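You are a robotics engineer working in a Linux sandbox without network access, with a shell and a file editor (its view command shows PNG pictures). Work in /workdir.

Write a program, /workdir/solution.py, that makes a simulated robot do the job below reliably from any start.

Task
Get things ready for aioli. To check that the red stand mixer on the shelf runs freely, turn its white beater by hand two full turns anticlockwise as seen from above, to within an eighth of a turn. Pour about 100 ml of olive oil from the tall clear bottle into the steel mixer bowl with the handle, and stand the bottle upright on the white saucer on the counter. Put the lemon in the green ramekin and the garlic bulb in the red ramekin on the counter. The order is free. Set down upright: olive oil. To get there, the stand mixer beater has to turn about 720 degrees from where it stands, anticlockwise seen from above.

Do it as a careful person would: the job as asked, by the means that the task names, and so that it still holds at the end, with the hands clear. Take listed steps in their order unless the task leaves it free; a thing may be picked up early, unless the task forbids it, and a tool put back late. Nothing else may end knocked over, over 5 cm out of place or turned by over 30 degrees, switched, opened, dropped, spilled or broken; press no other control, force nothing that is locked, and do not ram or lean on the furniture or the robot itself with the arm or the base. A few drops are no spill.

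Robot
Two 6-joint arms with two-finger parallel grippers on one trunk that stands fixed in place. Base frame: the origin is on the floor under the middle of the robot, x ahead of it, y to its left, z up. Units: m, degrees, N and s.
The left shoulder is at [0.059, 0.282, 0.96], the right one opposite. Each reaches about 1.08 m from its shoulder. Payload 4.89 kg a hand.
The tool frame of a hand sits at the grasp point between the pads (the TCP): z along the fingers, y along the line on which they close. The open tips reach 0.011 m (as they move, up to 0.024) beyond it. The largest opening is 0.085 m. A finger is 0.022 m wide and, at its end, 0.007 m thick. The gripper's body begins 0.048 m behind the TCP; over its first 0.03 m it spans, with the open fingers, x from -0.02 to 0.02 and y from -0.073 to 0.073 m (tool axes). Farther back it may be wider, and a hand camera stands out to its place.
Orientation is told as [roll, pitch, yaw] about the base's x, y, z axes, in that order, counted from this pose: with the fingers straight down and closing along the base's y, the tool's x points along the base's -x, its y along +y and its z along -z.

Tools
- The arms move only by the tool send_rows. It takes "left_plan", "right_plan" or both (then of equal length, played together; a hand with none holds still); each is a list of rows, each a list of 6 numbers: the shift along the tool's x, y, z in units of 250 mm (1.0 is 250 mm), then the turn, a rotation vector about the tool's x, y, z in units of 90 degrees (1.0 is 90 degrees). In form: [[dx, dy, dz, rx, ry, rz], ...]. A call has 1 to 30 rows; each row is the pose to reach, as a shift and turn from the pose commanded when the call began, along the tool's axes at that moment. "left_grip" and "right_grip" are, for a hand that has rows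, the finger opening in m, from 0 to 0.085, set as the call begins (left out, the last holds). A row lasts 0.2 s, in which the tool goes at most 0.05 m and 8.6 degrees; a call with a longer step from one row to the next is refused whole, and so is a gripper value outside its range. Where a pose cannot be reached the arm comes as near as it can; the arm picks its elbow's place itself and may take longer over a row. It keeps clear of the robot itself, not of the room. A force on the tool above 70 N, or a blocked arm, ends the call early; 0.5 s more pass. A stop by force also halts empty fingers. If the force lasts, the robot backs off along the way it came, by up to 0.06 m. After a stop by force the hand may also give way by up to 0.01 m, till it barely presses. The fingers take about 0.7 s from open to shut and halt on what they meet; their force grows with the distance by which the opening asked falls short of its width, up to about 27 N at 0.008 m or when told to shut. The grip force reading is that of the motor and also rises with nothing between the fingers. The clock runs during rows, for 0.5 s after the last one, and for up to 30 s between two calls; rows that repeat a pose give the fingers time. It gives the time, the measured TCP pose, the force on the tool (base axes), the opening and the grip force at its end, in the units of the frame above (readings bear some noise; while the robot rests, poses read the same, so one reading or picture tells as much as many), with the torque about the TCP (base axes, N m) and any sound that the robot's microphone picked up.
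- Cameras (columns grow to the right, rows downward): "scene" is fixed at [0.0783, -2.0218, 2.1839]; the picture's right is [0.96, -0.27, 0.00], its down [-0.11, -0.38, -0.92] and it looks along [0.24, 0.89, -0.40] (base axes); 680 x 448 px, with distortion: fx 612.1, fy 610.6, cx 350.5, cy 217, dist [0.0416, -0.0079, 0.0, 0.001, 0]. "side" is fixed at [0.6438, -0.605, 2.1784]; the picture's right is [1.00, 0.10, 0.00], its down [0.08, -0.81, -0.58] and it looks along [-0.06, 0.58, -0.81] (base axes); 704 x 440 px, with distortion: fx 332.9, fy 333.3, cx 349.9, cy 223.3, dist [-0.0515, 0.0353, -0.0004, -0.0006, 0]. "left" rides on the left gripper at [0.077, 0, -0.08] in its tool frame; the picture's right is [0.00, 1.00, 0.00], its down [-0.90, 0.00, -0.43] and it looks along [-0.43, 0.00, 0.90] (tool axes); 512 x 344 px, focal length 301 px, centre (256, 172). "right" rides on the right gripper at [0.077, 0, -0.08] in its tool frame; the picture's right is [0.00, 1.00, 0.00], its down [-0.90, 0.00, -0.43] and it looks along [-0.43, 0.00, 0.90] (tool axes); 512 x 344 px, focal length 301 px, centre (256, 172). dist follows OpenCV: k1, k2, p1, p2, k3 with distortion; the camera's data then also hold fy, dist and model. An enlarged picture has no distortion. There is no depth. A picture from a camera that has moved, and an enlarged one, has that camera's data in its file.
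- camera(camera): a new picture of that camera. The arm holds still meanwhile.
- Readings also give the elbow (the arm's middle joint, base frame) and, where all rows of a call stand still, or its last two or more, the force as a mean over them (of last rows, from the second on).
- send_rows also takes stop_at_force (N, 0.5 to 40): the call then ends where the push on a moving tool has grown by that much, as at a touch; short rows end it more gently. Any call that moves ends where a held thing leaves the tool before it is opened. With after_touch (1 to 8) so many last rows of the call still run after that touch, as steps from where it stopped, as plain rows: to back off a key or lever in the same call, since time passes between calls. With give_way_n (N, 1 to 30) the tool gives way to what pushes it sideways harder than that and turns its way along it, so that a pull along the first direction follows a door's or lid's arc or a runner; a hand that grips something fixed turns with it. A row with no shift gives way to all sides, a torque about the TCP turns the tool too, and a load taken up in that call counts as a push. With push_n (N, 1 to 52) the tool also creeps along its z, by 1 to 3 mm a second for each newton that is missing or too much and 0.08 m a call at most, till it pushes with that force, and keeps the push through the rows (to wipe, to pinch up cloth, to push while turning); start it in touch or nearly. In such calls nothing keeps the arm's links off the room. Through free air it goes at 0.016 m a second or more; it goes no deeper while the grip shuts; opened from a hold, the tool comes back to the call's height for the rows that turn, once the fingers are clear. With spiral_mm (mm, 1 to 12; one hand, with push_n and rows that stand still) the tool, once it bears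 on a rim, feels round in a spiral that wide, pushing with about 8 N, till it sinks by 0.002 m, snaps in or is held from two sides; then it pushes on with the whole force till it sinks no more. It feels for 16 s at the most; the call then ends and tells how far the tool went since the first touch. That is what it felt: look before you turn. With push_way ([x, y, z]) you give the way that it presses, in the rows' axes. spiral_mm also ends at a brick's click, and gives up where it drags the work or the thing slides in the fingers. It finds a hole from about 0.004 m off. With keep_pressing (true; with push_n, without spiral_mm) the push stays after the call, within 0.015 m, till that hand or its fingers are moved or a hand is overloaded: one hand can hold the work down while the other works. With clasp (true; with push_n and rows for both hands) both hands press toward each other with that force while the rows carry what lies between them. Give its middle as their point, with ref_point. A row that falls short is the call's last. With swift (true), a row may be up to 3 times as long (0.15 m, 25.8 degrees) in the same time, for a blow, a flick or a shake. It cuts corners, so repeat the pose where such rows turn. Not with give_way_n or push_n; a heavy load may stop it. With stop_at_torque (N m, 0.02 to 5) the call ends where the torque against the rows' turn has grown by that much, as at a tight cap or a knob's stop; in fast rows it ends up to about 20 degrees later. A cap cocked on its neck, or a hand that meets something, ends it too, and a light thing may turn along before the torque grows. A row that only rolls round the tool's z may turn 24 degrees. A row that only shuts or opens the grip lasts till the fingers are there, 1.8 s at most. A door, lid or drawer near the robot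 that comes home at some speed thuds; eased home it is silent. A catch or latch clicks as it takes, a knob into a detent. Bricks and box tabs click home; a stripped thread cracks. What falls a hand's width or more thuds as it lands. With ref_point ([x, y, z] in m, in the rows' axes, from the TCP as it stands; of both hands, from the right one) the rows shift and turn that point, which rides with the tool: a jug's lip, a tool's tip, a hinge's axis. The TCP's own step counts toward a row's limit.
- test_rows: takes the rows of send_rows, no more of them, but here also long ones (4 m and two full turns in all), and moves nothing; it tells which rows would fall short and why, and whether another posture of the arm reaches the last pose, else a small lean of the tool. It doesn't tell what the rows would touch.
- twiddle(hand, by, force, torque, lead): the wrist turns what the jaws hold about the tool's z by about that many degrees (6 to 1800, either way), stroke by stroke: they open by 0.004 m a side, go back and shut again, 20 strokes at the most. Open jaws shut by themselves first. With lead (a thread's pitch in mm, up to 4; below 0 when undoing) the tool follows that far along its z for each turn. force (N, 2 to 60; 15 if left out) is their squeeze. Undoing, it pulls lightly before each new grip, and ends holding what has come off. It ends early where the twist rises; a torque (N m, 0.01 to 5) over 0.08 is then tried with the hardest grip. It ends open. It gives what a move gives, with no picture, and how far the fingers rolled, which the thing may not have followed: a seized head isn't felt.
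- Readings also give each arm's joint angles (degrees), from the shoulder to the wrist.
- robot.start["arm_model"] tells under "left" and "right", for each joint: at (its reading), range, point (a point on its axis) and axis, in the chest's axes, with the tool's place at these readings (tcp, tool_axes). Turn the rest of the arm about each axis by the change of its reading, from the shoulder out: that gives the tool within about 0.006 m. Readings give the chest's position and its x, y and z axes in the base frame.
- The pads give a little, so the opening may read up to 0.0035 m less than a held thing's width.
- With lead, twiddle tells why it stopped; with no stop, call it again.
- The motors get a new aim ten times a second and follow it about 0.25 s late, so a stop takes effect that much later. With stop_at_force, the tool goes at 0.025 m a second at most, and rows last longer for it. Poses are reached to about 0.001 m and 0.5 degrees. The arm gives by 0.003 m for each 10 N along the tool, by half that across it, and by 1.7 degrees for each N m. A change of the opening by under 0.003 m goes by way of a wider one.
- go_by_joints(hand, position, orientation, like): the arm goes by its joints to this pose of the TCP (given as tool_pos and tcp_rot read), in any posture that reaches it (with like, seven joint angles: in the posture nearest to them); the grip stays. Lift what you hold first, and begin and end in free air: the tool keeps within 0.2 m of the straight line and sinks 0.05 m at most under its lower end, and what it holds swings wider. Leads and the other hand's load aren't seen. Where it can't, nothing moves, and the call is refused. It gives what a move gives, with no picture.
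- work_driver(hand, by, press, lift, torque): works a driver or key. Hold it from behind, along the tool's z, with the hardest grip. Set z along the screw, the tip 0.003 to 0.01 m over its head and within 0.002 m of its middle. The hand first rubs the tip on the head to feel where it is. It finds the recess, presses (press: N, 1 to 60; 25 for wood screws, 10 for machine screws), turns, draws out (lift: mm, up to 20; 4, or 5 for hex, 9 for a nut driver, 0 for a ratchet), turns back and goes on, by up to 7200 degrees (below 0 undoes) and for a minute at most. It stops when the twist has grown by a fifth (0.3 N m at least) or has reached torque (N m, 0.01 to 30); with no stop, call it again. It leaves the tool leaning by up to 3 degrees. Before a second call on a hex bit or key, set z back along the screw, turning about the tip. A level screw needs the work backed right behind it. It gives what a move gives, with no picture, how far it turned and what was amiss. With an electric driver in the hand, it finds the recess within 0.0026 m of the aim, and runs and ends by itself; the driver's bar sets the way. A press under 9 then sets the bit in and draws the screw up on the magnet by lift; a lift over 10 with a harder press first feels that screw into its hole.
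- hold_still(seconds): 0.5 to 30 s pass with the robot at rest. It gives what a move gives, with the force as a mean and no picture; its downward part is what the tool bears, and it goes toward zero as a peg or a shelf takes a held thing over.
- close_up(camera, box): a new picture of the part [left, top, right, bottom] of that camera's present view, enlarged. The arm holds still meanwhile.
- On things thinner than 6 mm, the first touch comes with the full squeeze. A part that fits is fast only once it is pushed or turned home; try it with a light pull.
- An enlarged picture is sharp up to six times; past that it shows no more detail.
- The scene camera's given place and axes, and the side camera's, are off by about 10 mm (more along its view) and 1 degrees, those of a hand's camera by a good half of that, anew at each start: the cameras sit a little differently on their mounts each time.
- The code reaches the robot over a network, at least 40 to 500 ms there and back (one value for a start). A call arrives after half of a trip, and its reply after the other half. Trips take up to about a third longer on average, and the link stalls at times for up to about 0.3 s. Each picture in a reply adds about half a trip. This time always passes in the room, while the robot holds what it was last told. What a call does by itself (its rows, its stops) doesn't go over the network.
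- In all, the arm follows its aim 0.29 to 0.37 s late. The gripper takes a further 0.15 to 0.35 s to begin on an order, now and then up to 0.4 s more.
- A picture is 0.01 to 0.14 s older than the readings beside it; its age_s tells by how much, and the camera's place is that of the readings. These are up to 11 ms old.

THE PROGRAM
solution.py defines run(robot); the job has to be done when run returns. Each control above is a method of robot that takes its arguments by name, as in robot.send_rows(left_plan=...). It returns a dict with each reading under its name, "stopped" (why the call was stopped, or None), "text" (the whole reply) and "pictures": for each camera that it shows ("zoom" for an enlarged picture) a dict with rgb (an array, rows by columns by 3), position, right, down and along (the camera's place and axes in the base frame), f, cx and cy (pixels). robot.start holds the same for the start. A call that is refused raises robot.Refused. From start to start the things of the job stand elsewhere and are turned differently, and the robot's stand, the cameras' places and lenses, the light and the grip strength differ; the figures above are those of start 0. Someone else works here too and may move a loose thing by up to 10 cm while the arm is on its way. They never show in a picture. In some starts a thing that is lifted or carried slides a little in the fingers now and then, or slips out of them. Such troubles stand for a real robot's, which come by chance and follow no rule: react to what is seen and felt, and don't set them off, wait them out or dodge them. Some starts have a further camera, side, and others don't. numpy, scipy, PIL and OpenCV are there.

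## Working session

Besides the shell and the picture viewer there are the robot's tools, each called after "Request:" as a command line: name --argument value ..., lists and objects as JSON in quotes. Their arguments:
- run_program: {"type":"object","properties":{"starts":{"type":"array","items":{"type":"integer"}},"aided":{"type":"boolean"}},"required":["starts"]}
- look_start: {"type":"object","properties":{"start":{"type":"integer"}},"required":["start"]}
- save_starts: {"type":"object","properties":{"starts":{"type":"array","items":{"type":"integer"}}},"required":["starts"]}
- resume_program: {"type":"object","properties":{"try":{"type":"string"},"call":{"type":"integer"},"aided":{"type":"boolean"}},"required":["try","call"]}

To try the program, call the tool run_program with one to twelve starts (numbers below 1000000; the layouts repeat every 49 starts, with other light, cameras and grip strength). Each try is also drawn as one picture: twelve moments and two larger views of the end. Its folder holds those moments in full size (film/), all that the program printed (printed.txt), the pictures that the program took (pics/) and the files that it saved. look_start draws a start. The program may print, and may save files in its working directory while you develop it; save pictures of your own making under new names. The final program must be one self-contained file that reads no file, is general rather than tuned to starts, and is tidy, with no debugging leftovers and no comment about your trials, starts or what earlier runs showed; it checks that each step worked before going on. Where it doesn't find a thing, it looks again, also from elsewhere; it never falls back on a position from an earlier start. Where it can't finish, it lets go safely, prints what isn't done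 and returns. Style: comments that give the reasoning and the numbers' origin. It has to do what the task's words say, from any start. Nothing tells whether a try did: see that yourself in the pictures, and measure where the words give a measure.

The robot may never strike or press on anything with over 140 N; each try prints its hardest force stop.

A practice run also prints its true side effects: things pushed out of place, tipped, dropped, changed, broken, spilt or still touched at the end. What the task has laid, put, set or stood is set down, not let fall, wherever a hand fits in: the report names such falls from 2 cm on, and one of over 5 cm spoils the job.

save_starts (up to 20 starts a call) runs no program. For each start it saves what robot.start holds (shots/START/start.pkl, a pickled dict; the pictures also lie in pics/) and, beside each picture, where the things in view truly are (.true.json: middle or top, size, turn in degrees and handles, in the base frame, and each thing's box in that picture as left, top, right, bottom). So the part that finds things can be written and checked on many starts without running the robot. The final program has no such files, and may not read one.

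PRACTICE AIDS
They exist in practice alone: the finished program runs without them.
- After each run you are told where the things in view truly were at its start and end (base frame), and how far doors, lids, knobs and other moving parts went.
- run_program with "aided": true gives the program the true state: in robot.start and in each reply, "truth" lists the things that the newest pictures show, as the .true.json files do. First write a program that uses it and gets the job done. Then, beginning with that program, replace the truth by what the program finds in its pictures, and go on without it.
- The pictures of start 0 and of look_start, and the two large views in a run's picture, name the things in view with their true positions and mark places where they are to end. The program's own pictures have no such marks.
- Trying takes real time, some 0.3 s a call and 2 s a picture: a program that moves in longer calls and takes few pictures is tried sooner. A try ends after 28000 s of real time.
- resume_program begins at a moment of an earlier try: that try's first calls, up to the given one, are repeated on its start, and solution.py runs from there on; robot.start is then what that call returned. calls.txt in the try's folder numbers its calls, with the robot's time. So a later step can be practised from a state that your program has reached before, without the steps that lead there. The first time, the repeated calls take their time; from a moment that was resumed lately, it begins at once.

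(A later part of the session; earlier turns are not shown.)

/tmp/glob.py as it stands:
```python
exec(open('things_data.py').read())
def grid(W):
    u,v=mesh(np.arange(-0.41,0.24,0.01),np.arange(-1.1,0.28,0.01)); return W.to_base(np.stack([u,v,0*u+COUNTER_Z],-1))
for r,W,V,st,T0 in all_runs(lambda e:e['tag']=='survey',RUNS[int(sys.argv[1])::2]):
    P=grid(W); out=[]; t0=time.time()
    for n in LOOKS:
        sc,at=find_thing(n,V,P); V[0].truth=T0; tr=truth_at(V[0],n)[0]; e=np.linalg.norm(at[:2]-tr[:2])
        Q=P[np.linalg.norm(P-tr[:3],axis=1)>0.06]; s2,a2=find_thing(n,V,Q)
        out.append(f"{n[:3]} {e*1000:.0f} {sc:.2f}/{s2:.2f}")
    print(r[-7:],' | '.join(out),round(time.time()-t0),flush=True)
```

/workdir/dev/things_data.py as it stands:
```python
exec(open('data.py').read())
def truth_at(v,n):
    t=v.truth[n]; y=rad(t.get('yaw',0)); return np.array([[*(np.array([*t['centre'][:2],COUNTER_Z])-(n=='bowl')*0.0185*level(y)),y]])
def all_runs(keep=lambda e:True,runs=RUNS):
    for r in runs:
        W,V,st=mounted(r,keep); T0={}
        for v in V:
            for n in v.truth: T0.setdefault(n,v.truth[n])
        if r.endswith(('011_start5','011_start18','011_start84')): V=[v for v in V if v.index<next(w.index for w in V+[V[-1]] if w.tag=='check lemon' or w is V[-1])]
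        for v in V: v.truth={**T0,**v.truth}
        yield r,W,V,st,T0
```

View /workdir/runs/028_start187/film.png

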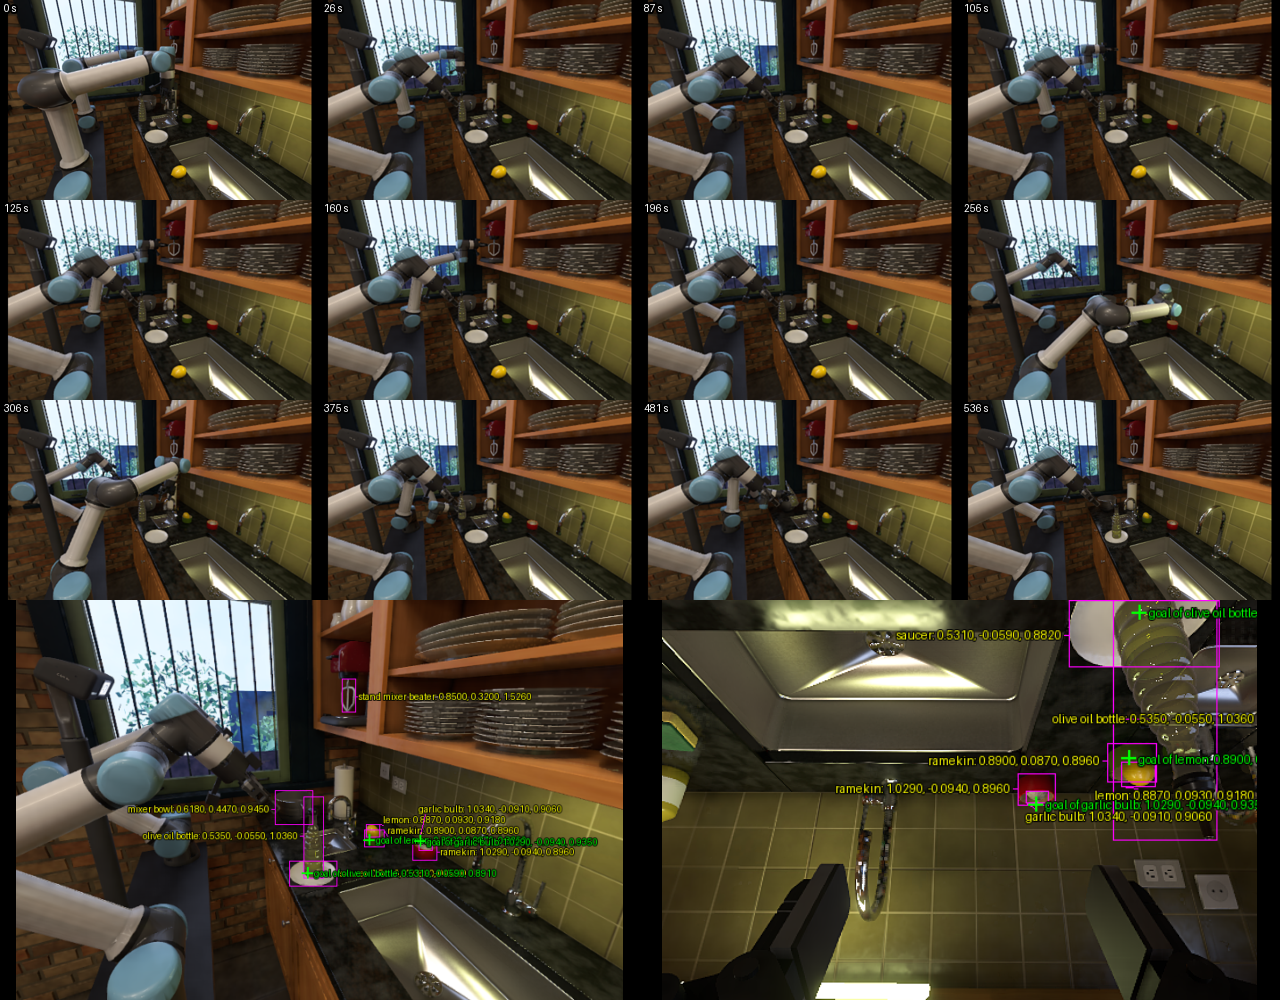

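Request:
run_program --starts '[190,191,192,193,194,195,196,197,198,199]'

```text
start 190: the program ran to its end; ended at 538 s after 151 calls; force stops 0; side effects: none; picture: runs/029_start190/film.png
truly, at the start (base frame, m): stand mixer beater middle [0.8, 0.27, 1.526], turned to 0.0 degrees (shut 0.0, open 180.0); olive oil bottle middle [0.508, 0.199, 1.022], turned 142.0 degrees; mixer bowl middle [0.475, 0.397, 0.945], turned -94.0 degrees; saucer middle [0.498, -0.088, 0.882], turned -11.0 degrees; lemon middle [0.418, -0.401, 0.898], turned 1.0 degrees; ramekin middle [0.746, -0.126, 0.896], turned -4.0 degrees; garlic bulb middle [0.518, 0.093, 0.896], turned -80.0 degrees; ramekin middle [0.869, 0.013, 0.896], turned 129.0 degrees; drinking water tap spout middle [0.71, 0.135, 1.039], turned to 0.0 degrees (shut 0.0, open 60.0); mixer plug middle [0.781, 0.476, 1.416], turned 90.0 degrees; paper towel roll middle [0.85, 0.387, 1.019], turned -90.0 degrees; dinner plate middle [0.89, -0.25, 1.409], turned -90.0 degrees; dinner plate middle [0.89, -0.251, 1.423], turned -90.0 degrees; drinking water tap lever middle [0.754, 0.075, 0.939], turned to 0.0 degrees (shut 0.0, open 40.0); dinner plate middle [0.89, -0.249, 1.438], turned -90.0 degrees; dinner plate middle [0.89, -0.25, 1.452], turned -90.0 degrees
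truly, at the end (base frame, m): stand mixer beater middle [0.8, 0.27, 1.526], turned to 721.1 degrees (shut 0.0, open 180.0); olive oil bottle middle [0.496, -0.087, 1.036], turned 97.0 degrees; mixer bowl middle [0.475, 0.397, 0.945], turned -94.0 degrees; saucer middle [0.498, -0.088, 0.882], turned -11.0 degrees; lemon middle [0.747, -0.121, 0.917], turned 91.0 degrees; ramekin middle [0.746, -0.126, 0.896], turned -4.0 degrees; garlic bulb middle [0.868, 0.01, 0.904], turned -179.0 degrees; ramekin middle [0.869, 0.013, 0.896], turned 129.0 degrees
truly, parts that move: stand mixer beater turns from 0 (shut) to 180 (open) degrees: 0 at the start, 0 to 721.1 on the way, 721.1 at the end; drinking water tap spout turns from 0 (shut) to 60 (open) degrees: 0 at the start, 0 to 0 on the way, 0 at the end; drinking water tap lever turns from 0 (shut) to 40 (open) degrees: 0 at the start, 0 to 0 on the way, 0 at the end; stand mixer head turns from 0 (shut) to 50 (open) degrees: -0 at the start, -0 to -0 on the way, -0 at the end; stand mixer speed dial turns from 0 (shut) to 120 (open) degrees: 0 at the start, 0 to 0 on the way, 0 at the end; mixer tap spout turns from 0 (shut) to 60 (open) degrees: 0 at the start, 0 to 0 on the way, 0 at the end; corner cupboard drawer slides from 0 (shut) to 470 (open) mm: 0 at the start, 0 to 0 on the way, 0 at the end
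Done: the beater has turned 721 degrees
Done: the lemon is in the green ramekin
Done: the garlic is in the red ramekin
Done: 101 ml of oil are in the bowl, and the bottle stands on the saucer

start 191: the program ran to its end; ended at 549 s after 153 calls; force stops 0; side effects: none; picture: runs/029_start191/film.png
truly, at the start (base frame, m): stand mixer beater middle [0.85, 0.32, 1.526], turned to 0.0 degrees (shut 0.0, open 180.0); olive oil bottle middle [0.492, 0.25, 1.022], turned -122.0 degrees; mixer bowl middle [0.649, 0.481, 0.945], turned -157.0 degrees; saucer middle [0.506, -0.054, 0.882], turned -99.0 degrees; lemon middle [0.483, -0.35, 0.898], turned 38.0 degrees; ramekin middle [0.812, 0.001, 0.896], turned -98.0 degrees; garlic bulb middle [0.551, 0.122, 0.896], turned 138.0 degrees; ramekin middle [0.997, -0.241, 0.896], turned 3.0 degrees; drinking water tap spout middle [0.76, 0.185, 1.039], turned to 0.0 degrees (shut 0.0, open 60.0); drinking water tap lever middle [0.804, 0.125, 0.939], turned to 0.0 degrees (shut 0.0, open 40.0); mixer plug middle [0.831, 0.526, 1.416], turned 90.0 degrees
truly, at the end (base frame, m): stand mixer beater middle [0.85, 0.32, 1.526], turned to 730.7 degrees (shut 0.0, open 180.0); olive oil bottle middle [0.507, -0.055, 1.036], turned -165.0 degrees; mixer bowl middle [0.649, 0.481, 0.945], turned -157.0 degrees; saucer middle [0.506, -0.054, 0.882], turned -99.0 degrees; lemon middle [0.813, 0.002, 0.91], turned 81.0 degrees; ramekin middle [0.812, 0.001, 0.896], turned -98.0 degrees; garlic bulb middle [1.007, -0.242, 0.904], turned 66.0 degrees; ramekin middle [0.997, -0.241, 0.896], turned 3.0 degrees
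truly, parts that move: stand mixer beater turns from 0 (shut) to 180 (open) degrees: 0 at the start, 0 to 730.7 on the way, 730.7 at the end; drinking water tap spout turns from 0 (shut) to 60 (open) degrees: 0 at the start, 0 to 0 on the way, 0 at the end; drinking water tap lever turns from 0 (shut) to 40 (open) degrees: 0 at the start, 0 to 0 on the way, 0 at the end; stand mixer head turns from 0 (shut) to 50 (open) degrees: -0 at the start, -0 to -0 on the way, -0 at the end; stand mixer speed dial turns from 0 (shut) to 120 (open) degrees: 0 at the start, 0 to 0 on the way, 0 at the end; corner cupboard drawer slides from 0 (shut) to 470 (open) mm: 0 at the start, 0 to 0 on the way, 0 at the end; mixer tap spout turns from 0 (shut) to 60 (open) degrees: 0 at the start, 0 to 0 on the way, 0 at the end; tap lever turns from 0 (shut) to 40 (open) degrees: 0 at the start, 0 to 0 on the way, 0 at the end
Done: the beater has turned 728 degrees
Done: the lemon is in the green ramekin
Done: the garlic is in the red ramekin
Done: 103 ml of oil are in the bowl, and the bottle stands on the saucer

start 192: the program ran to its end; ended at 571 s after 158 calls; force stops 0; side effects: none; picture: runs/029_start192/film.png
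truly, at the start (base frame, m): stand mixer beater middle [0.8, 0.27, 1.526], turned to 0.0 degrees (shut 0.0, open 180.0); olive oil bottle middle [0.475, 0.207, 1.022], turned -19.0 degrees; mixer bowl middle [0.526, 0.419, 0.945], turned -102.0 degrees; saucer middle [0.607, -0.086, 0.882], turned -100.0 degrees; lemon middle [0.455, -0.434, 0.898], turned 104.0 degrees; ramekin middle [0.823, -0.143, 0.896], turned -77.0 degrees; garlic bulb middle [0.45, 0.07, 0.896], turned 176.0 degrees; ramekin middle [0.812, 0.048, 0.896], turned 4.0 degrees; drinking water tap spout middle [0.71, 0.135, 1.039], turned to 0.0 degrees (shut 0.0, open 60.0); mixer plug middle [0.781, 0.476, 1.416], turned 90.0 degrees; paper towel roll middle [0.85, 0.387, 1.019], turned -90.0 degrees; dinner plate middle [0.89, -0.25, 1.409], turned -90.0 degrees; dinner plate middle [0.89, -0.251, 1.423], turned -90.0 degrees; drinking water tap lever middle [0.754, 0.075, 0.939], turned to 0.0 degrees (shut 0.0, open 40.0); dinner plate middle [0.89, -0.249, 1.438], turned -90.0 degrees; dinner plate middle [0.89, -0.25, 1.452], turned -90.0 degrees
truly, at the end (base frame, m): stand mixer beater middle [0.8, 0.27, 1.526], turned to 721.7 degrees (shut 0.0, open 180.0); olive oil bottle middle [0.61, -0.083, 1.036], turned -24.0 degrees; mixer bowl middle [0.526, 0.419, 0.945], turned -102.0 degrees; saucer middle [0.607, -0.086, 0.882], turned -100.0 degrees; lemon middle [0.829, -0.147, 0.914], turned -159.0 degrees; ramekin middle [0.823, -0.143, 0.896], turned -77.0 degrees; garlic bulb middle [0.808, 0.049, 0.904], turned -131.0 degrees; ramekin middle [0.812, 0.048, 0.896], turned 4.0 degrees
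truly, parts that move: stand mixer beater turns from 0 (shut) to 180 (open) degrees: 0 at the start, 0 to 721.7 on the way, 721.7 at the end; drinking water tap spout turns from 0 (shut) to 60 (open) degrees: 0 at the start, 0 to 0 on the way, 0 at the end; drinking water tap lever turns from 0 (shut) to 40 (open) degrees: 0 at the start, 0 to 0 on the way, 0 at the end; stand mixer head turns from 0 (shut) to 50 (open) degrees: -0 at the start, -0 to -0 on the way, -0 at the end; stand mixer speed dial turns from 0 (shut) to 120 (open) degrees: 0 at the start, 0 to 0 on the way, 0 at the end; mixer tap spout turns from 0 (shut) to 60 (open) degrees: 0 at the start, 0 to 0 on the way, 0 at the end; tap lever turns from 0 (shut) to 40 (open) degrees: 0 at the start, 0 to 0 on the way, 0 at the end; corner cupboard drawer slides from 0 (shut) to 470 (open) mm: 0 at the start, 0 to 0 on the way, 0 at the end
Done: the beater has turned 721 degrees
Done: the lemon is in the green ramekin
Done: the garlic is in the red ramekin
Done: 107 ml of oil are in the bowl, and the bottle stands on the saucer

start 193: the program ran to its end; ended at 558 s after 153 calls; force stops 0; side effects: none; picture: runs/029_start193/film.png
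truly, at the start (base frame, m): stand mixer beater middle [0.8, 0.27, 1.526], turned to 0.0 degrees (shut 0.0, open 180.0); olive oil bottle middle [0.509, 0.184, 1.022], turned 143.0 degrees; mixer bowl middle [0.572, 0.405, 0.945], turned -156.0 degrees; saucer middle [0.51, -0.08, 0.882], turned -90.0 degrees; lemon middle [0.429, -0.425, 0.898], turned -15.0 degrees; ramekin middle [0.678, -0.102, 0.896], turned 135.0 degrees; garlic bulb middle [0.419, 0.072, 0.896], turned -107.0 degrees; ramekin middle [0.933, -0.044, 0.896], turned 136.0 degrees; drinking water tap spout middle [0.71, 0.135, 1.039], turned to 0.0 degrees (shut 0.0, open 60.0); mixer plug middle [0.781, 0.476, 1.416], turned 90.0 degrees; paper towel roll middle [0.85, 0.387, 1.019], turned -90.0 degrees; dinner plate middle [0.89, -0.25, 1.409], turned -90.0 degrees; dinner plate middle [0.89, -0.251, 1.423], turned -90.0 degrees; drinking water tap lever middle [0.754, 0.075, 0.939], turned to 0.0 degrees (shut 0.0, open 40.0); dinner plate middle [0.89, -0.249, 1.438], turned -90.0 degrees; dinner plate middle [0.89, -0.25, 1.452], turned -90.0 degrees
truly, at the end (base frame, m): stand mixer beater middle [0.8, 0.27, 1.526], turned to 724.9 degrees (shut 0.0, open 180.0); olive oil bottle middle [0.51, -0.081, 1.036], turned 128.0 degrees; mixer bowl middle [0.572, 0.405, 0.945], turned -156.0 degrees; saucer middle [0.51, -0.08, 0.882], turned -90.0 degrees; lemon middle [0.679, -0.098, 0.917], turned 106.0 degrees; ramekin middle [0.678, -0.102, 0.896], turned 135.0 degrees; garlic bulb middle [0.937, -0.044, 0.904], turned -177.0 degrees; ramekin middle [0.933, -0.044, 0.896], turned 136.0 degrees
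truly, parts that move: stand mixer beater turns from 0 (shut) to 180 (open) degrees: 0 at the start, 0 to 724.9 on the way, 724.9 at the end; drinking water tap spout turns from 0 (shut) to 60 (open) degrees: 0 at the start, 0 to 0 on the way, 0 at the end; drinking water tap lever turns from 0 (shut) to 40 (open) degrees: 0 at the start, 0 to 0 on the way, 0 at the end; stand mixer head turns from 0 (shut) to 50 (open) degrees: -0 at the start, -0 to -0 on the way, -0 at the end; stand mixer speed dial turns from 0 (shut) to 120 (open) degrees: 0 at the start, 0 to 0 on the way, 0 at the end; corner cupboard drawer slides from 0 (shut) to 470 (open) mm: 0 at the start, 0 to 0 on the way, 0 at the end
Done: the beater has turned 724 degrees
Done: the lemon is in the green ramekin
Done: the garlic is in the red ramekin
Done: 106 ml of oil are in the bowl, and the bottle stands on the saucer

start 194: the program ran to its end; ended at 581 s after 162 calls; force stops 0; side effects: none; picture: runs/029_start194/film.png
truly, at the start (base frame, m): stand mixer beater middle [0.85, 0.32, 1.526], turned to 0.0 degrees (shut 0.0, open 180.0); olive oil bottle middle [0.5, 0.243, 1.022], turned -151.0 degrees; mixer bowl middle [0.647, 0.453, 0.945], turned 12.0 degrees; saucer middle [0.567, -0.071, 0.882], turned 179.0 degrees; lemon middle [0.477, -0.394, 0.898], turned -55.0 degrees; ramekin middle [0.867, 0.116, 0.896], turned 16.0 degrees; garlic bulb middle [0.57, 0.142, 0.896], turned 34.0 degrees; ramekin middle [0.984, -0.046, 0.896], turned -84.0 degrees; drinking water tap spout middle [0.76, 0.185, 1.039], turned to 0.0 degrees (shut 0.0, open 60.0); drinking water tap lever middle [0.804, 0.125, 0.939], turned to 0.0 degrees (shut 0.0, open 40.0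); mixer plug middle [0.831, 0.526, 1.416], turned 90.0 degrees
truly, at the end (base frame, m): stand mixer beater middle [0.85, 0.32, 1.526], turned to 723.3 degrees (shut 0.0, open 180.0); olive oil bottle middle [0.561, -0.069, 1.036], turned 166.0 degrees; mixer bowl middle [0.647, 0.453, 0.945], turned 12.0 degrees; saucer middle [0.567, -0.071, 0.882], turned 179.0 degrees; lemon middle [0.864, 0.116, 0.913], turned 16.0 degrees; ramekin middle [0.867, 0.116, 0.896], turned 16.0 degrees; garlic bulb middle [0.994, -0.045, 0.904], turned -112.0 degrees; ramekin middle [0.984, -0.046, 0.896], turned -84.0 degrees
truly, parts that move: stand mixer beater turns from 0 (shut) to 180 (open) degrees: 0 at the start, 0 to 723.3 on the way, 723.3 at the end; drinking water tap spout turns from 0 (shut) to 60 (open) degrees: 0 at the start, 0 to 0 on the way, 0 at the end; drinking water tap lever turns from 0 (shut) to 40 (open) degrees: 0 at the start, 0 to 0 on the way, 0 at the end; mixer tap spout turns from 0 (shut) to 60 (open) degrees: 0 at the start, 0 to 0 on the way, 0 at the end; stand mixer head turns from 0 (shut) to 50 (open) degrees: -0 at the start, -0 to -0 on the way, -0 at the end; stand mixer speed dial turns from 0 (shut) to 120 (open) degrees: 0 at the start, 0 to 0 on the way, 0 at the end; corner cupboard drawer slides from 0 (shut) to 470 (open) mm: 0 at the start, 0 to 0 on the way, 0 at the end
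Done: the beater has turned 723 degrees
Done: the lemon is in the green ramekin
Done: the garlic is in the red ramekin
Done: 101 ml of oil are in the bowl, and the bottle stands on the saucer

start 195: the program ran to its end; ended at 522 s after 154 calls; force stops 0; side effects: none; picture: runs/029_start195/film.png
truly, at the start (base frame, m): stand mixer beater middle [0.85, 0.27, 1.526], turned to 0.0 degrees (shut 0.0, open 180.0); olive oil bottle middle [0.471, 0.224, 1.022], turned -64.0 degrees; mixer bowl middle [0.659, 0.408, 0.945], turned -14.0 degrees; saucer middle [0.56, -0.08, 0.882], turned -90.0 degrees; lemon middle [0.493, -0.244, 0.898], turned 140.0 degrees; ramekin middle [0.75, -0.106, 0.896], turned 97.0 degrees; garlic bulb middle [0.471, 0.087, 0.896], turned 27.0 degrees; ramekin middle [0.882, 0.014, 0.896], turned -158.0 degrees; drinking water tap spout middle [0.76, 0.135, 1.039], turned to 0.0 degrees (shut 0.0, open 60.0); mixer plug middle [0.831, 0.476, 1.416], turned 90.0 degrees
truly, at the end (base frame, m): stand mixer beater middle [0.85, 0.27, 1.526], turned to 726.4 degrees (shut 0.0, open 180.0); olive oil bottle middle [0.561, -0.083, 1.036], turned -109.0 degrees; mixer bowl middle [0.659, 0.408, 0.945], turned -14.0 degrees; saucer middle [0.56, -0.08, 0.882], turned -90.0 degrees; lemon middle [0.756, -0.111, 0.915], turned -160.0 degrees; ramekin middle [0.75, -0.106, 0.896], turned 97.0 degrees; garlic bulb middle [0.886, 0.024, 0.904], turned 142.0 degrees; ramekin middle [0.882, 0.014, 0.896], turned -158.0 degrees
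truly, parts that move: stand mixer beater turns from 0 (shut) to 180 (open) degrees: 0 at the start, 0 to 726.4 on the way, 726.4 at the end; drinking water tap spout turns from 0 (shut) to 60 (open) degrees: 0 at the start, 0 to 0 on the way, 0 at the end; mixer tap spout turns from 0 (shut) to 60 (open) degrees: 0 at the start, 0 to 0 on the way, 0 at the end; drinking water tap lever turns from 0 (shut) to 40 (open) degrees: 0 at the start, 0 to 0 on the way, 0 at the end; stand mixer head turns from 0 (shut) to 50 (open) degrees: -0 at the start, -0 to -0 on the way, -0 at the end; stand mixer speed dial turns from 0 (shut) to 120 (open) degrees: 0 at the start, 0 to 0 on the way, 0 at the end; corner cupboard drawer slides from 0 (shut) to 470 (open) mm: 0 at the start, 0 to 0 on the way, 0 at the end
Done: the beater has turned 725 degrees
Done: the lemon is in the green ramekin
Done: the garlic is in the red ramekin
Done: 102 ml of oil are in the bowl, and the bottle stands on the saucer

start 196: the program ran to its end; ended at 600 s after 160 calls; force stops 0; side effects: none; picture: runs/029_start196/film.png
truly, at the start (base frame, m): stand mixer beater middle [0.85, 0.27, 1.526], turned to 0.0 degrees (shut 0.0, open 180.0); olive oil bottle middle [0.467, 0.194, 1.022], turned 75.0 degrees; mixer bowl middle [0.591, 0.41, 0.945], turned 31.0 degrees; saucer middle [0.558, -0.117, 0.882], turned -84.0 degrees; lemon middle [0.485, -0.353, 0.898], turned -48.0 degrees; ramekin middle [0.729, -0.055, 0.896], turned 2.0 degrees; garlic bulb middle [0.469, 0.067, 0.896], turned -69.0 degrees; ramekin middle [1.044, -0.024, 0.896], turned -167.0 degrees; drinking water tap spout middle [0.76, 0.135, 1.039], turned to 0.0 degrees (shut 0.0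, open 60.0); mixer plug middle [0.831, 0.476, 1.416], turned 90.0 degrees
truly, at the end (base frame, m): stand mixer beater middle [0.85, 0.27, 1.526], turned to 725.5 degrees (shut 0.0, open 180.0); olive oil bottle middle [0.552, -0.112, 1.036], turned 37.0 degrees; mixer bowl middle [0.591, 0.41, 0.945], turned 31.0 degrees; saucer middle [0.558, -0.117, 0.882], turned -84.0 degrees; lemon middle [0.733, -0.055, 0.91], turned 96.0 degrees; ramekin middle [0.729, -0.055, 0.896], turned 3.0 degrees; garlic bulb middle [1.032, -0.029, 0.903], turned 104.0 degrees; ramekin middle [1.044, -0.024, 0.896], turned -167.0 degrees
truly, parts that move: stand mixer beater turns from 0 (shut) to 180 (open) degrees: 0 at the start, 0 to 725.5 on the way, 725.5 at the end; drinking water tap spout turns from 0 (shut) to 60 (open) degrees: 0 at the start, 0 to 0 on the way, 0 at the end; drinking water tap lever turns from 0 (shut) to 40 (open) degrees: 0 at the start, 0 to 0 on the way, 0 at the end; mixer tap spout turns from 0 (shut) to 60 (open) degrees: 0 at the start, 0 to 0 on the way, 0 at the end; stand mixer head turns from 0 (shut) to 50 (open) degrees: -0 at the start, -0 to -0 on the way, -0 at the end; stand mixer speed dial turns from 0 (shut) to 120 (open) degrees: 0 at the start, 0 to 0 on the way, 0 at the end; corner cupboard drawer slides from 0 (shut) to 470 (open) mm: 0 at the start, 0 to 0 on the way, 0 at the end
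Done: the beater has turned 724 degrees
Done: the lemon is in the green ramekin
Done: the garlic is in the red ramekin
Done: 97 ml of oil are in the bowl, and the bottle stands on the saucer

start 197: the program ran to its end; ended at 510 s after 153 calls; force stops 0; side effects: none; picture: runs/029_start197/film.png
truly, at the start (base frame, m): stand mixer beater middle [0.85, 0.27, 1.526], turned to 0.0 degrees (shut 0.0, open 180.0); olive oil bottle middle [0.492, 0.323, 1.022], turned 129.0 degrees; mixer bowl middle [0.689, 0.439, 0.945], turned 81.0 degrees; saucer middle [0.54, -0.096, 0.882], turned 82.0 degrees; lemon middle [0.47, -0.428, 0.898], turned 119.0 degrees; ramekin middle [0.73, -0.121, 0.896], turned -45.0 degrees; garlic bulb middle [0.53, 0.081, 0.896], turned -23.0 degrees; ramekin middle [0.93, -0.049, 0.896], turned 69.0 degrees; drinking water tap spout middle [0.76, 0.135, 1.039], turned to 0.0 degrees (shut 0.0, open 60.0); mixer plug middle [0.831, 0.476, 1.416], turned 90.0 degrees
truly, at the end (base frame, m): stand mixer beater middle [0.85, 0.27, 1.526], turned to 722.9 degrees (shut 0.0, open 180.0); olive oil bottle middle [0.539, -0.1, 1.036], turned 70.0 degrees; mixer bowl middle [0.689, 0.439, 0.945], turned 81.0 degrees; saucer middle [0.54, -0.096, 0.882], turned 82.0 degrees; lemon middle [0.733, -0.121, 0.912], turned -1.0 degrees; ramekin middle [0.731, -0.121, 0.896], turned -45.0 degrees; garlic bulb middle [0.937, -0.044, 0.904], turned 47.0 degrees; ramekin middle [0.93, -0.049, 0.896], turned 69.0 degrees
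truly, parts that move: stand mixer beater turns from 0 (shut) to 180 (open) degrees: 0 at the start, 0 to 722.9 on the way, 722.9 at the end; drinking water tap spout turns from 0 (shut) to 60 (open) degrees: 0 at the start, 0 to 0 on the way, 0 at the end; drinking water tap lever turns from 0 (shut) to 40 (open) degrees: 0 at the start, 0 to 0 on the way, 0 at the end; mixer tap spout turns from 0 (shut) to 60 (open) degrees: 0 at the start, 0 to 0 on the way, 0 at the end; stand mixer head turns from 0 (shut) to 50 (open) degrees: -0 at the start, -0 to -0 on the way, -0 at the end; stand mixer speed dial turns from 0 (shut) to 120 (open) degrees: 0 at the start, 0 to 0 on the way, 0 at the end; corner cupboard drawer slides from 0 (shut) to 470 (open) mm: 0 at the start, 0 to 0 on the way, 0 at the end
Done: the beater has turned 723 degrees
Done: the lemon is in the green ramekin
Done: the garlic is in the red ramekin
Done: 99 ml of oil are in the bowl, and the bottle stands on the saucer

start 198: the program ran to its end; ended at 511 s after 151 calls; force stops 0; side effects: none; picture: runs/029_start198/film.png
truly, at the start (base frame, m): stand mixer beater middle [0.8, 0.32, 1.526], turned to 0.0 degrees (shut 0.0, open 180.0); olive oil bottle middle [0.46, 0.27, 1.022], turned -90.0 degrees; mixer bowl middle [0.524, 0.476, 0.945], turned -54.0 degrees; saucer middle [0.547, -0.003, 0.882], turned -179.0 degrees; lemon middle [0.496, -0.347, 0.898], turned 119.0 degrees; ramekin middle [0.86, 0.141, 0.896], turned -137.0 degrees; garlic bulb middle [0.449, 0.179, 0.896], turned 48.0 degrees; ramekin middle [0.938, -0.019, 0.896], turned -75.0 degrees; drinking water tap spout middle [0.71, 0.185, 1.039], turned to 0.0 degrees (shut 0.0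, open 60.0); drinking water tap lever middle [0.754, 0.125, 0.939], turned to 0.0 degrees (shut 0.0, open 40.0); mixer plug middle [0.781, 0.526, 1.416], turned 90.0 degrees; dinner plate middle [0.89, -0.2, 1.409], turned -90.0 degrees; paper towel roll middle [0.85, 0.437, 1.019], turned -90.0 degrees; dinner plate middle [0.89, -0.201, 1.423], turned -90.0 degrees; dinner plate middle [0.89, -0.199, 1.438], turned -90.0 degrees; dinner plate middle [0.89, -0.2, 1.452], turned -90.0 degrees
truly, at the end (base frame, m): stand mixer beater middle [0.8, 0.32, 1.526], turned to 728.5 degrees (shut 0.0, open 180.0); olive oil bottle middle [0.546, -0.003, 1.036], turned -90.0 degrees; mixer bowl middle [0.524, 0.476, 0.945], turned -54.0 degrees; saucer middle [0.547, -0.003, 0.882], turned -179.0 degrees; lemon middle [0.858, 0.148, 0.916], turned -100.0 degrees; ramekin middle [0.86, 0.141, 0.896], turned -137.0 degrees; garlic bulb middle [0.94, -0.018, 0.904], turned -35.0 degrees; ramekin middle [0.938, -0.019, 0.896], turned -75.0 degrees
truly, parts that move: stand mixer beater turns from 0 (shut) to 180 (open) degrees: 0 at the start, 0 to 728.5 on the way, 728.5 at the end; drinking water tap spout turns from 0 (shut) to 60 (open) degrees: 0 at the start, 0 to 0 on the way, 0 at the end; drinking water tap lever turns from 0 (shut) to 40 (open) degrees: 0 at the start, 0 to 0 on the way, 0 at the end; stand mixer head turns from 0 (shut) to 50 (open) degrees: -0 at the start, -0 to -0 on the way, -0 at the end; stand mixer speed dial turns from 0 (shut) to 120 (open) degrees: 0 at the start, 0 to 0 on the way, 0 at the end; corner cupboard drawer slides from 0 (shut) to 470 (open) mm: 0 at the start, 0 to 0 on the way, 0 at the end; mixer tap spout turns from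 0 (shut) to 60 (open) degrees: 0 at the start, 0 to 0 on the way, 0 at the end
Done: the beater has turned 727 degrees
Done: the lemon is in the green ramekin
Done: the garlic is in the red ramekin
Done: 103 ml of oil are in the bowl, and the bottle stands on the saucer

start 199: the program ran to its end; ended at 568 s after 159 calls; force stops 0; side effects: none; picture: runs/029_start199/film.png
truly, at the start (base frame, m): stand mixer beater middle [0.85, 0.32, 1.526], turned to 0.0 degrees (shut 0.0, open 180.0); olive oil bottle middle [0.505, 0.259, 1.022], turned 118.0 degrees; mixer bowl middle [0.574, 0.438, 0.945], turned -4.0 degrees; saucer middle [0.54, -0.019, 0.882], turned -78.0 degrees; lemon middle [0.526, -0.349, 0.898], turned 109.0 degrees; ramekin middle [0.924, 0.11, 0.896], turned -42.0 degrees; garlic bulb middle [0.543, 0.137, 0.896], turned 144.0 degrees; ramekin middle [0.967, -0.04, 0.896], turned 75.0 degrees; drinking water tap spout middle [0.76, 0.185, 1.039], turned to 0.0 degrees (shut 0.0, open 60.0); drinking water tap lever middle [0.804, 0.125, 0.939], turned to 0.0 degrees (shut 0.0, open 40.0); mixer plug middle [0.831, 0.526, 1.416], turned 90.0 degrees
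truly, at the end (base frame, m): stand mixer beater middle [0.85, 0.32, 1.526], turned to 729.2 degrees (shut 0.0, open 180.0); olive oil bottle middle [0.54, -0.02, 1.036], turned 107.0 degrees; mixer bowl middle [0.574, 0.438, 0.945], turned -3.0 degrees; saucer middle [0.54, -0.019, 0.882], turned -78.0 degrees; lemon middle [0.928, 0.116, 0.916], turned -134.0 degrees; ramekin middle [0.924, 0.11, 0.896], turned -41.0 degrees; garlic bulb middle [0.977, -0.035, 0.904], turned 109.0 degrees; ramekin middle [0.967, -0.04, 0.896], turned 75.0 degrees
truly, parts that move: stand mixer beater turns from 0 (shut) to 180 (open) degrees: 0 at the start, 0 to 729.2 on the way, 729.2 at the end; drinking water tap spout turns from 0 (shut) to 60 (open) degrees: 0 at the start, 0 to 0 on the way, 0 at the end; drinking water tap lever turns from 0 (shut) to 40 (open) degrees: 0 at the start, 0 to 0 on the way, 0 at the end; stand mixer head turns from 0 (shut) to 50 (open) degrees: -0 at the start, -0 to -0 on the way, -0 at the end; stand mixer speed dial turns from 0 (shut) to 120 (open) degrees: 0 at the start, 0 to 0 on the way, 0 at the end; corner cupboard drawer slides from 0 (shut) to 470 (open) mm: 0 at the start, 0 to 0 on the way, 0 at the end; mixer tap spout turns from 0 (shut) to 60 (open) degrees: 0 at the start, 0 to 0 on the way, 0 at the end
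Done: the beater has turned 728 degrees
Done: the lemon is in the green ramekin
Done: the garlic is in the red ramekin
Done: 101 ml of oil are in the bowl, and the bottle stands on the saucer
```

```bash
cd /workdir; md5sum solution.py runs/029_start199/solution.py; ls runs/029_start190 runs/029_start190/film; 
cat > dev/holds.py <<'EOF'
import glob,sys
for d in sorted(glob.glob('/workdir/runs/02[89]_*')):
    L=[l.split() for l in open(d+'/calls.txt')]
    t=[float(l[1]) for l in L]; k=[l[3] for l in L]
    print(d[-12:],[round(t[i]-t[i-1],1) for i in range(1,len(L)) if k[i]=='hold_still'], 'longest move',round(max(t[i]-t[i-1] for i in range(1,len(L)) if k[i]=='send_rows'),1))
EOF
python3 dev/holds.py
cat > dev/ends.py <<'EOF'
from PIL import Image,ImageDraw
import glob
ds=sorted(glob.glob('/workdir/runs/029_*'))+sorted(glob.glob('/workdir/runs/028_*'))[1:]
W=Image.new('RGB',(4*480,3*330))
for i,d in enumerate(ds):
    f=sorted(glob.glob(d+'/film/*'))
    im=Image.open(d+'/film.png').crop((0,600,640,1000)).crop((140,90,620,400))
    W.paste(im,((i%4)*480,(i//4)*330+18)); ImageDraw.Draw(W).text(((i%4)*480+4,(i//4)*330+3),d[-3:],fill='white')
W.save('/workdir/dev/ends_029.png')
EOF
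python3 dev/ends.py
```

```text
003d497cbaec7aab770f642fa5b8f4be  solution.py
003d497cbaec7aab770f642fa5b8f4be  runs/029_start199/solution.py
runs/029_start190:
calls.txt
film
film.png
pics
printed.txt
solution.py

runs/029_start190/film:
00_0s.png
01_31s.png
02_77s.png
03_109s.png
04_130s.png
05_155s.png
06_191s.png
07_232s.png
08_275s.png
09_384s.png
10_460s.png
11_538s.png
028_start187 [30.7, 5.8, 5.6, 5.8, 5.7, 30.7, 3.2, 15.7] longest move 30.6
028_start188 [30.8, 5.8, 5.8, 5.8, 2.1, 30.9, 2.2, 15.8] longest move 31.5
028_start189 [30.6, 5.6, 5.6, 5.6, 5.5, 1.2, 30.5] longest move 31.8
029_start190 [30.9, 5.9, 5.8, 5.9, 5.8, 30.9, 15.8] longest move 29.2
029_start191 [30.8, 5.8, 5.8, 5.9, 5.3, 30.8, 3.1, 15.8] longest move 29.5
029_start192 [30.8, 5.8, 5.8, 5.8, 4.1, 30.8, 3.7, 15.8] longest move 32.9
029_start193 [30.8, 5.8, 5.8, 5.9, 4.9, 30.9, 3.6, 15.8] longest move 30.0
029_start194 [30.7, 5.7, 5.7, 5.7, 3.7, 1.7, 30.7, 2.4, 15.8] longest move 31.2
029_start195 [30.6, 5.5, 5.6, 5.6, 3.4, 30.6, 2.8, 15.6] longest move 32.1
029_start196 [31.0, 5.9, 5.9, 6.0, 5.1, 1.6, 30.9, 16.0] longest move 34.8
029_start197 [30.5, 5.6, 5.6, 5.6, 1.8, 30.6, 2.2, 15.5] longest move 31.8
029_start198 [30.7, 5.6, 5.6, 5.6, 4.8, 30.6, 4.0, 15.6] longest move 28.5
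029_start199 [30.7, 5.8, 5.8, 5.7, 4.3, 2.9, 30.8, 2.1, 15.7] longest move 34.9
```

View /workdir/dev/ends_029.png

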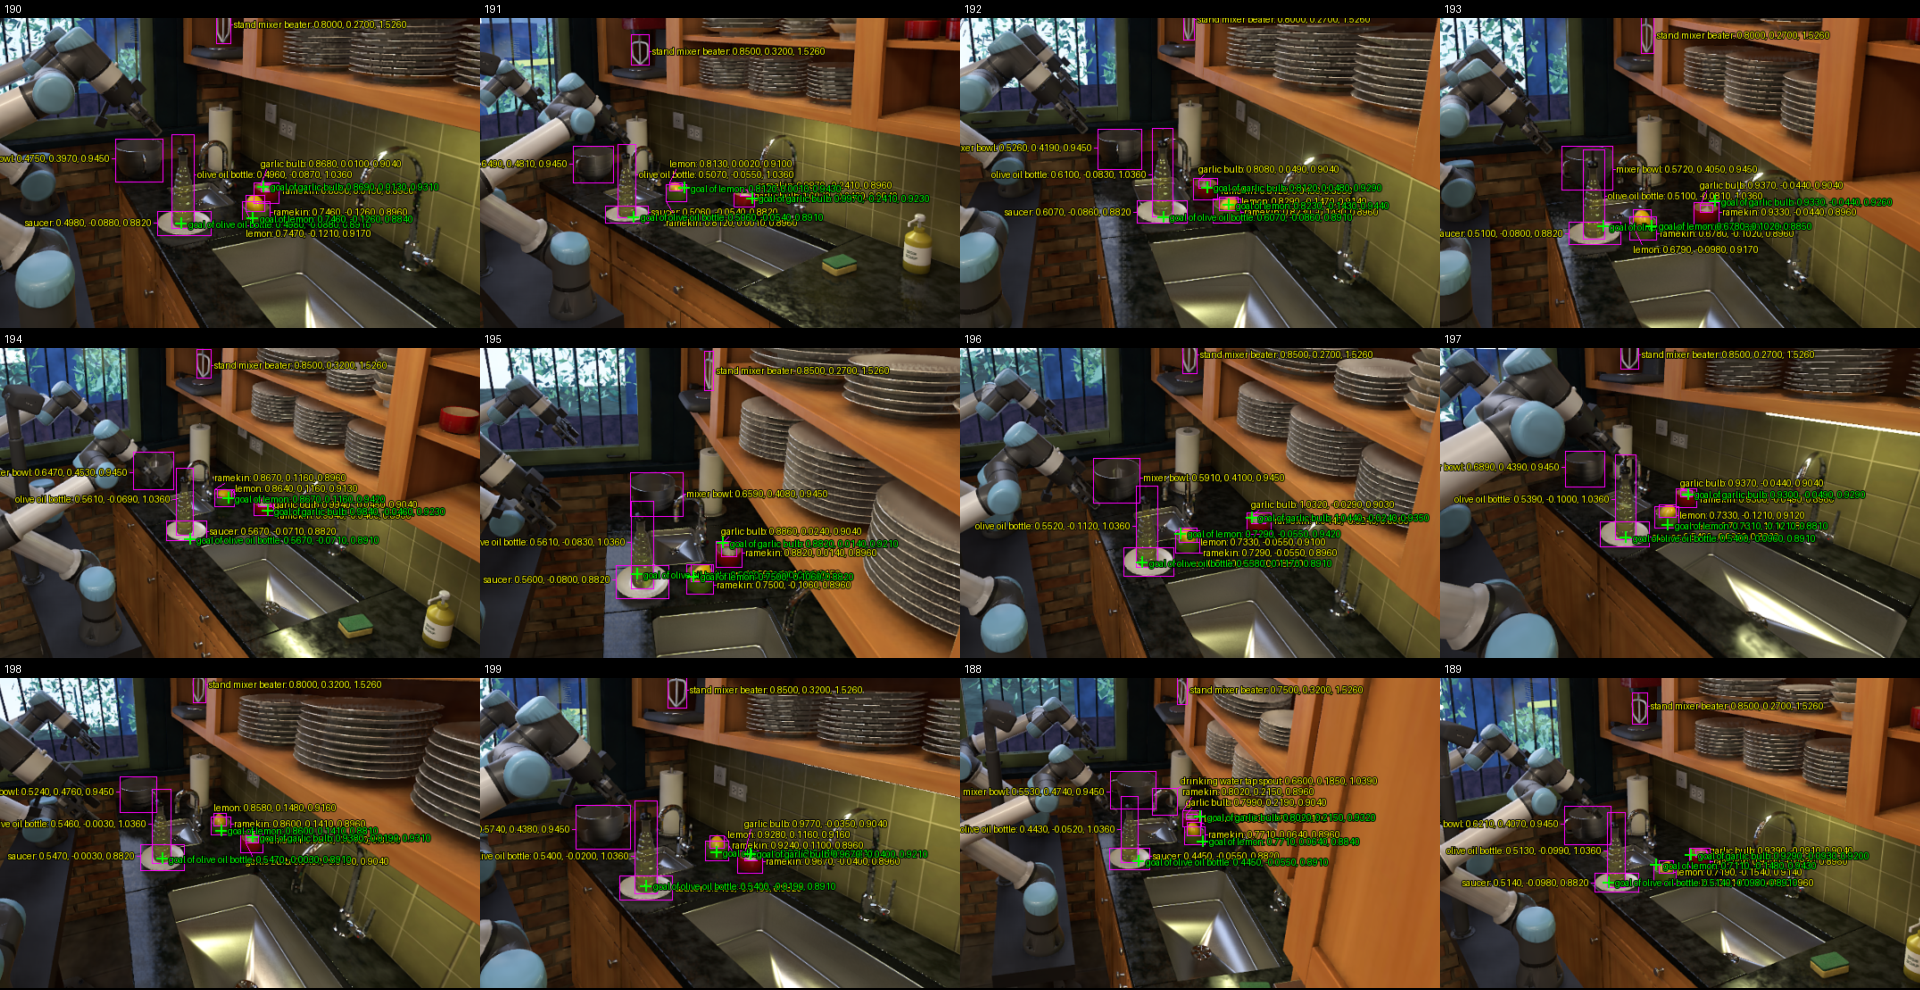

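```bash
cd /workdir; sed -n 1,60p solution.py; grep -n -i "start [0-9]\|trial\|debug\|truth\|open(\|imwrite\|\.save\|pickle\|run 0\|earlier run" solution.py; grep -n "print(" solution.py; python3 -m pyflakes solution.py 2>&1 | head
```

```text
"""Get things ready for aioli.

The kitchen's furniture is known by its measures, but not where the robot stands in it, nor
where the loose things are: both are found in the pictures. Every move is planned with a
model of the arms against that furniture and those things, so either arm may do any step.

Units are m, N, s and radians. "Base" is the robot's frame. "Room" has its origin on the floor
under the beater's axis, u into the tiled wall and v to the left along it.
"""
import contextlib

import cv2
import numpy as np
from scipy import ndimage
from scipy.spatial.transform import Rotation

rad = np.radians
UP = np.array([0.0, 0.0, 1.0])
HANDS = ("left", "right")


class Stuck(Exception):
    """A step cannot go on as planned."""


class NoWay(Stuck):
    """No free way to a goal was found, so nothing has moved."""


def unit(v):
    return v / np.linalg.norm(v, axis=-1, keepdims=True)


def dot(a, b):
    return np.einsum("...i,...i->...", a, b)


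def level(angle):
    """Horizontal unit vectors at these headings."""
    angle = np.asarray(angle, float)
    return np.stack([np.cos(angle), np.sin(angle), np.zeros_like(angle)], -1)


def turn(axis, angle):
    """Rotation matrices about a unit axis."""
    vector = np.asarray(axis, float) * np.asarray(angle, float)[..., None]
    return Rotation.from_rotvec(vector.reshape(-1, 3)).as_matrix().reshape(vector.shape + (3,))


def tool_axes(y, z):
    """Tool orientations from the closing line y and the fingers' direction z."""
    y, z = np.broadcast_arrays(y, z)
    return np.stack([np.cross(y, z), y, z], -1)


def mesh(*values):
    """All combinations of the values, as one flat array for each."""
    return [m.ravel() for m in np.meshgrid(*values, indexing="ij")]


1235:                print(trouble)
1692:                    print("Done:", steps[task]())
1695:                    print(f"Trouble while trying to {task}: {trouble}")
1700:        print("Cannot go on:", trouble)
1702:        print("Not done:", task)
python3.13: No module named pyflakes
```

Request:
run_program --starts '[177,180]' --aided true

```text
start 177: the program ran to its end; ended at 499 s after 147 calls; force stops 0; side effects: none; picture: runs/030_start177/film.png
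truly, at the start (base frame, m): stand mixer beater middle [0.75, 0.27, 1.526], turned to 0.0 degrees (shut 0.0, open 180.0); olive oil bottle middle [0.439, 0.275, 1.022], turned 68.0 degrees; mixer bowl middle [0.539, 0.435, 0.945], turned 179.0 degrees; saucer middle [0.42, -0.106, 0.882], turned 106.0 degrees; lemon middle [0.387, -0.348, 0.898], turned -122.0 degrees; ramekin middle [0.651, -0.058, 0.896], turned -79.0 degrees; garlic bulb middle [0.359, 0.073, 0.896], turned -16.0 degrees; ramekin middle [0.867, 0.125, 0.896], turned -162.0 degrees; drinking water tap spout middle [0.66, 0.135, 1.039], turned to 0.0 degrees (shut 0.0, open 60.0); mixer plug middle [0.731, 0.476, 1.416], turned 90.0 degrees; paper towel roll middle [0.8, 0.387, 1.019], turned -90.0 degrees; dinner plate middle [0.84, -0.25, 1.409], turned -90.0 degrees; dinner plate middle [0.84, -0.251, 1.423], turned -90.0 degrees; dinner plate middle [0.84, -0.249, 1.438], turned -90.0 degrees; dinner plate middle [0.84, -0.25, 1.452], turned -90.0 degrees; dinner plate middle [0.84, -0.251, 1.466], turned -90.0 degrees
truly, at the end (base frame, m): stand mixer beater middle [0.75, 0.27, 1.526], turned to 725.4 degrees (shut 0.0, open 180.0); olive oil bottle middle [0.421, -0.108, 1.036], turned 10.0 degrees; mixer bowl middle [0.539, 0.435, 0.945], turned 179.0 degrees; saucer middle [0.42, -0.106, 0.882], turned 106.0 degrees; lemon middle [0.654, -0.055, 0.915], turned -142.0 degrees; ramekin middle [0.651, -0.058, 0.896], turned -79.0 degrees; garlic bulb middle [0.868, 0.129, 0.904], turned -163.0 degrees; ramekin middle [0.867, 0.125, 0.896], turned -162.0 degrees; drinking water tap spout middle [0.66, 0.135, 1.039], turned to 0.0 degrees (shut 0.0, open 60.0)
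truly, parts that move: stand mixer beater turns from 0 (shut) to 180 (open) degrees: 0 at the start, 0 to 725.4 on the way, 725.4 at the end; drinking water tap spout turns from 0 (shut) to 60 (open) degrees: 0 at the start, 0 to 0 on the way, 0 at the end; drinking water tap lever turns from 0 (shut) to 40 (open) degrees: 0 at the start, 0 to 0 on the way, 0 at the end; stand mixer head turns from 0 (shut) to 50 (open) degrees: -0 at the start, -0 to -0 on the way, -0 at the end; stand mixer speed dial turns from 0 (shut) to 120 (open) degrees: 0 at the start, 0 to 0 on the way, 0 at the end; corner cupboard drawer slides from 0 (shut) to 470 (open) mm: 0 at the start, 0 to 0 on the way, 0 at the end
Done: the beater has turned 724 degrees
Done: the lemon is in the green ramekin
Done: the garlic is in the red ramekin
Done: 95 ml of oil are in the bowl, and the bottle stands on the saucer

start 180: the program ran to its end; ended at 568 s after 156 calls; force stops 0; side effects: none; picture: runs/030_start180/film.png
truly, at the start (base frame, m): stand mixer beater middle [0.8, 0.27, 1.526], turned to 0.0 degrees (shut 0.0, open 180.0); olive oil bottle middle [0.447, 0.195, 1.022], turned 120.0 degrees; mixer bowl middle [0.546, 0.388, 0.945], turned 4.0 degrees; saucer middle [0.489, -0.084, 0.882], turned 65.0 degrees; lemon middle [0.479, -0.319, 0.898], turned -95.0 degrees; ramekin middle [0.703, -0.047, 0.896], turned -133.0 degrees; garlic bulb middle [0.519, 0.097, 0.896], turned -69.0 degrees; ramekin middle [1.002, -0.087, 0.896], turned 28.0 degrees; drinking water tap spout middle [0.71, 0.135, 1.039], turned to 0.0 degrees (shut 0.0, open 60.0); mixer plug middle [0.781, 0.476, 1.416], turned 90.0 degrees; paper towel roll middle [0.85,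 0.387, 1.019], turned -90.0 degrees; dinner plate middle [0.89, -0.25, 1.409], turned -90.0 degrees; dinner plate middle [0.89, -0.251, 1.423], turned -90.0 degrees; drinking water tap lever middle [0.754, 0.075, 0.939], turned to 0.0 degrees (shut 0.0, open 40.0); dinner plate middle [0.89, -0.249, 1.438], turned -90.0 degrees; dinner plate middle [0.89, -0.25, 1.452], turned -90.0 degrees
truly, at the end (base frame, m): stand mixer beater middle [0.8, 0.27, 1.526], turned to 724.8 degrees (shut 0.0, open 180.0); olive oil bottle middle [0.487, -0.082, 1.036], turned 71.0 degrees; mixer bowl middle [0.546, 0.388, 0.945], turned 4.0 degrees; saucer middle [0.489, -0.084, 0.882], turned 65.0 degrees; lemon middle [0.702, -0.052, 0.915], turned 94.0 degrees; ramekin middle [0.703, -0.047, 0.896], turned -133.0 degrees; garlic bulb middle [1.006, -0.079, 0.908], turned -145.0 degrees; ramekin middle [1.001, -0.083, 0.896], turned 29.0 degrees
truly, parts that move: stand mixer beater turns from 0 (shut) to 180 (open) degrees: 0 at the start, 0 to 724.8 on the way, 724.8 at the end; drinking water tap spout turns from 0 (shut) to 60 (open) degrees: 0 at the start, 0 to 0 on the way, 0 at the end; drinking water tap lever turns from 0 (shut) to 40 (open) degrees: 0 at the start, 0 to 0 on the way, 0 at the end; stand mixer head turns from 0 (shut) to 50 (open) degrees: -0 at the start, -0 to -0 on the way, -0 at the end; stand mixer speed dial turns from 0 (shut) to 120 (open) degrees: 0 at the start, 0 to 0 on the way, 0 at the end; corner cupboard drawer slides from 0 (shut) to 470 (open) mm: 0 at the start, 0 to 0 on the way, 0 at the end; mixer tap spout turns from 0 (shut) to 60 (open) degrees: 0 at the start, 0 to 0 on the way, 0 at the end
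Done: the beater has turned 724 degrees
Done: the lemon is in the green ramekin
Done: the garlic is in the red ramekin
Done: 105 ml of oil are in the bowl, and the bottle stands on the saucer
```

```bash
cd /workdir; sed -i 's/02\[89\]_\*/030_*/' dev/holds.py; python3 dev/holds.py; md5sum solution.py dev/final_b.py
```

```text
030_start177 [30.6, 5.6, 5.5, 5.6, 5.0, 30.6] longest move 32.2
030_start180 [30.8, 5.9, 5.8, 5.8, 2.8, 30.8, 3.7, 15.8] longest move 32.9
003d497cbaec7aab770f642fa5b8f4be  solution.py
003d497cbaec7aab770f642fa5b8f4be  dev/final_b.py
```

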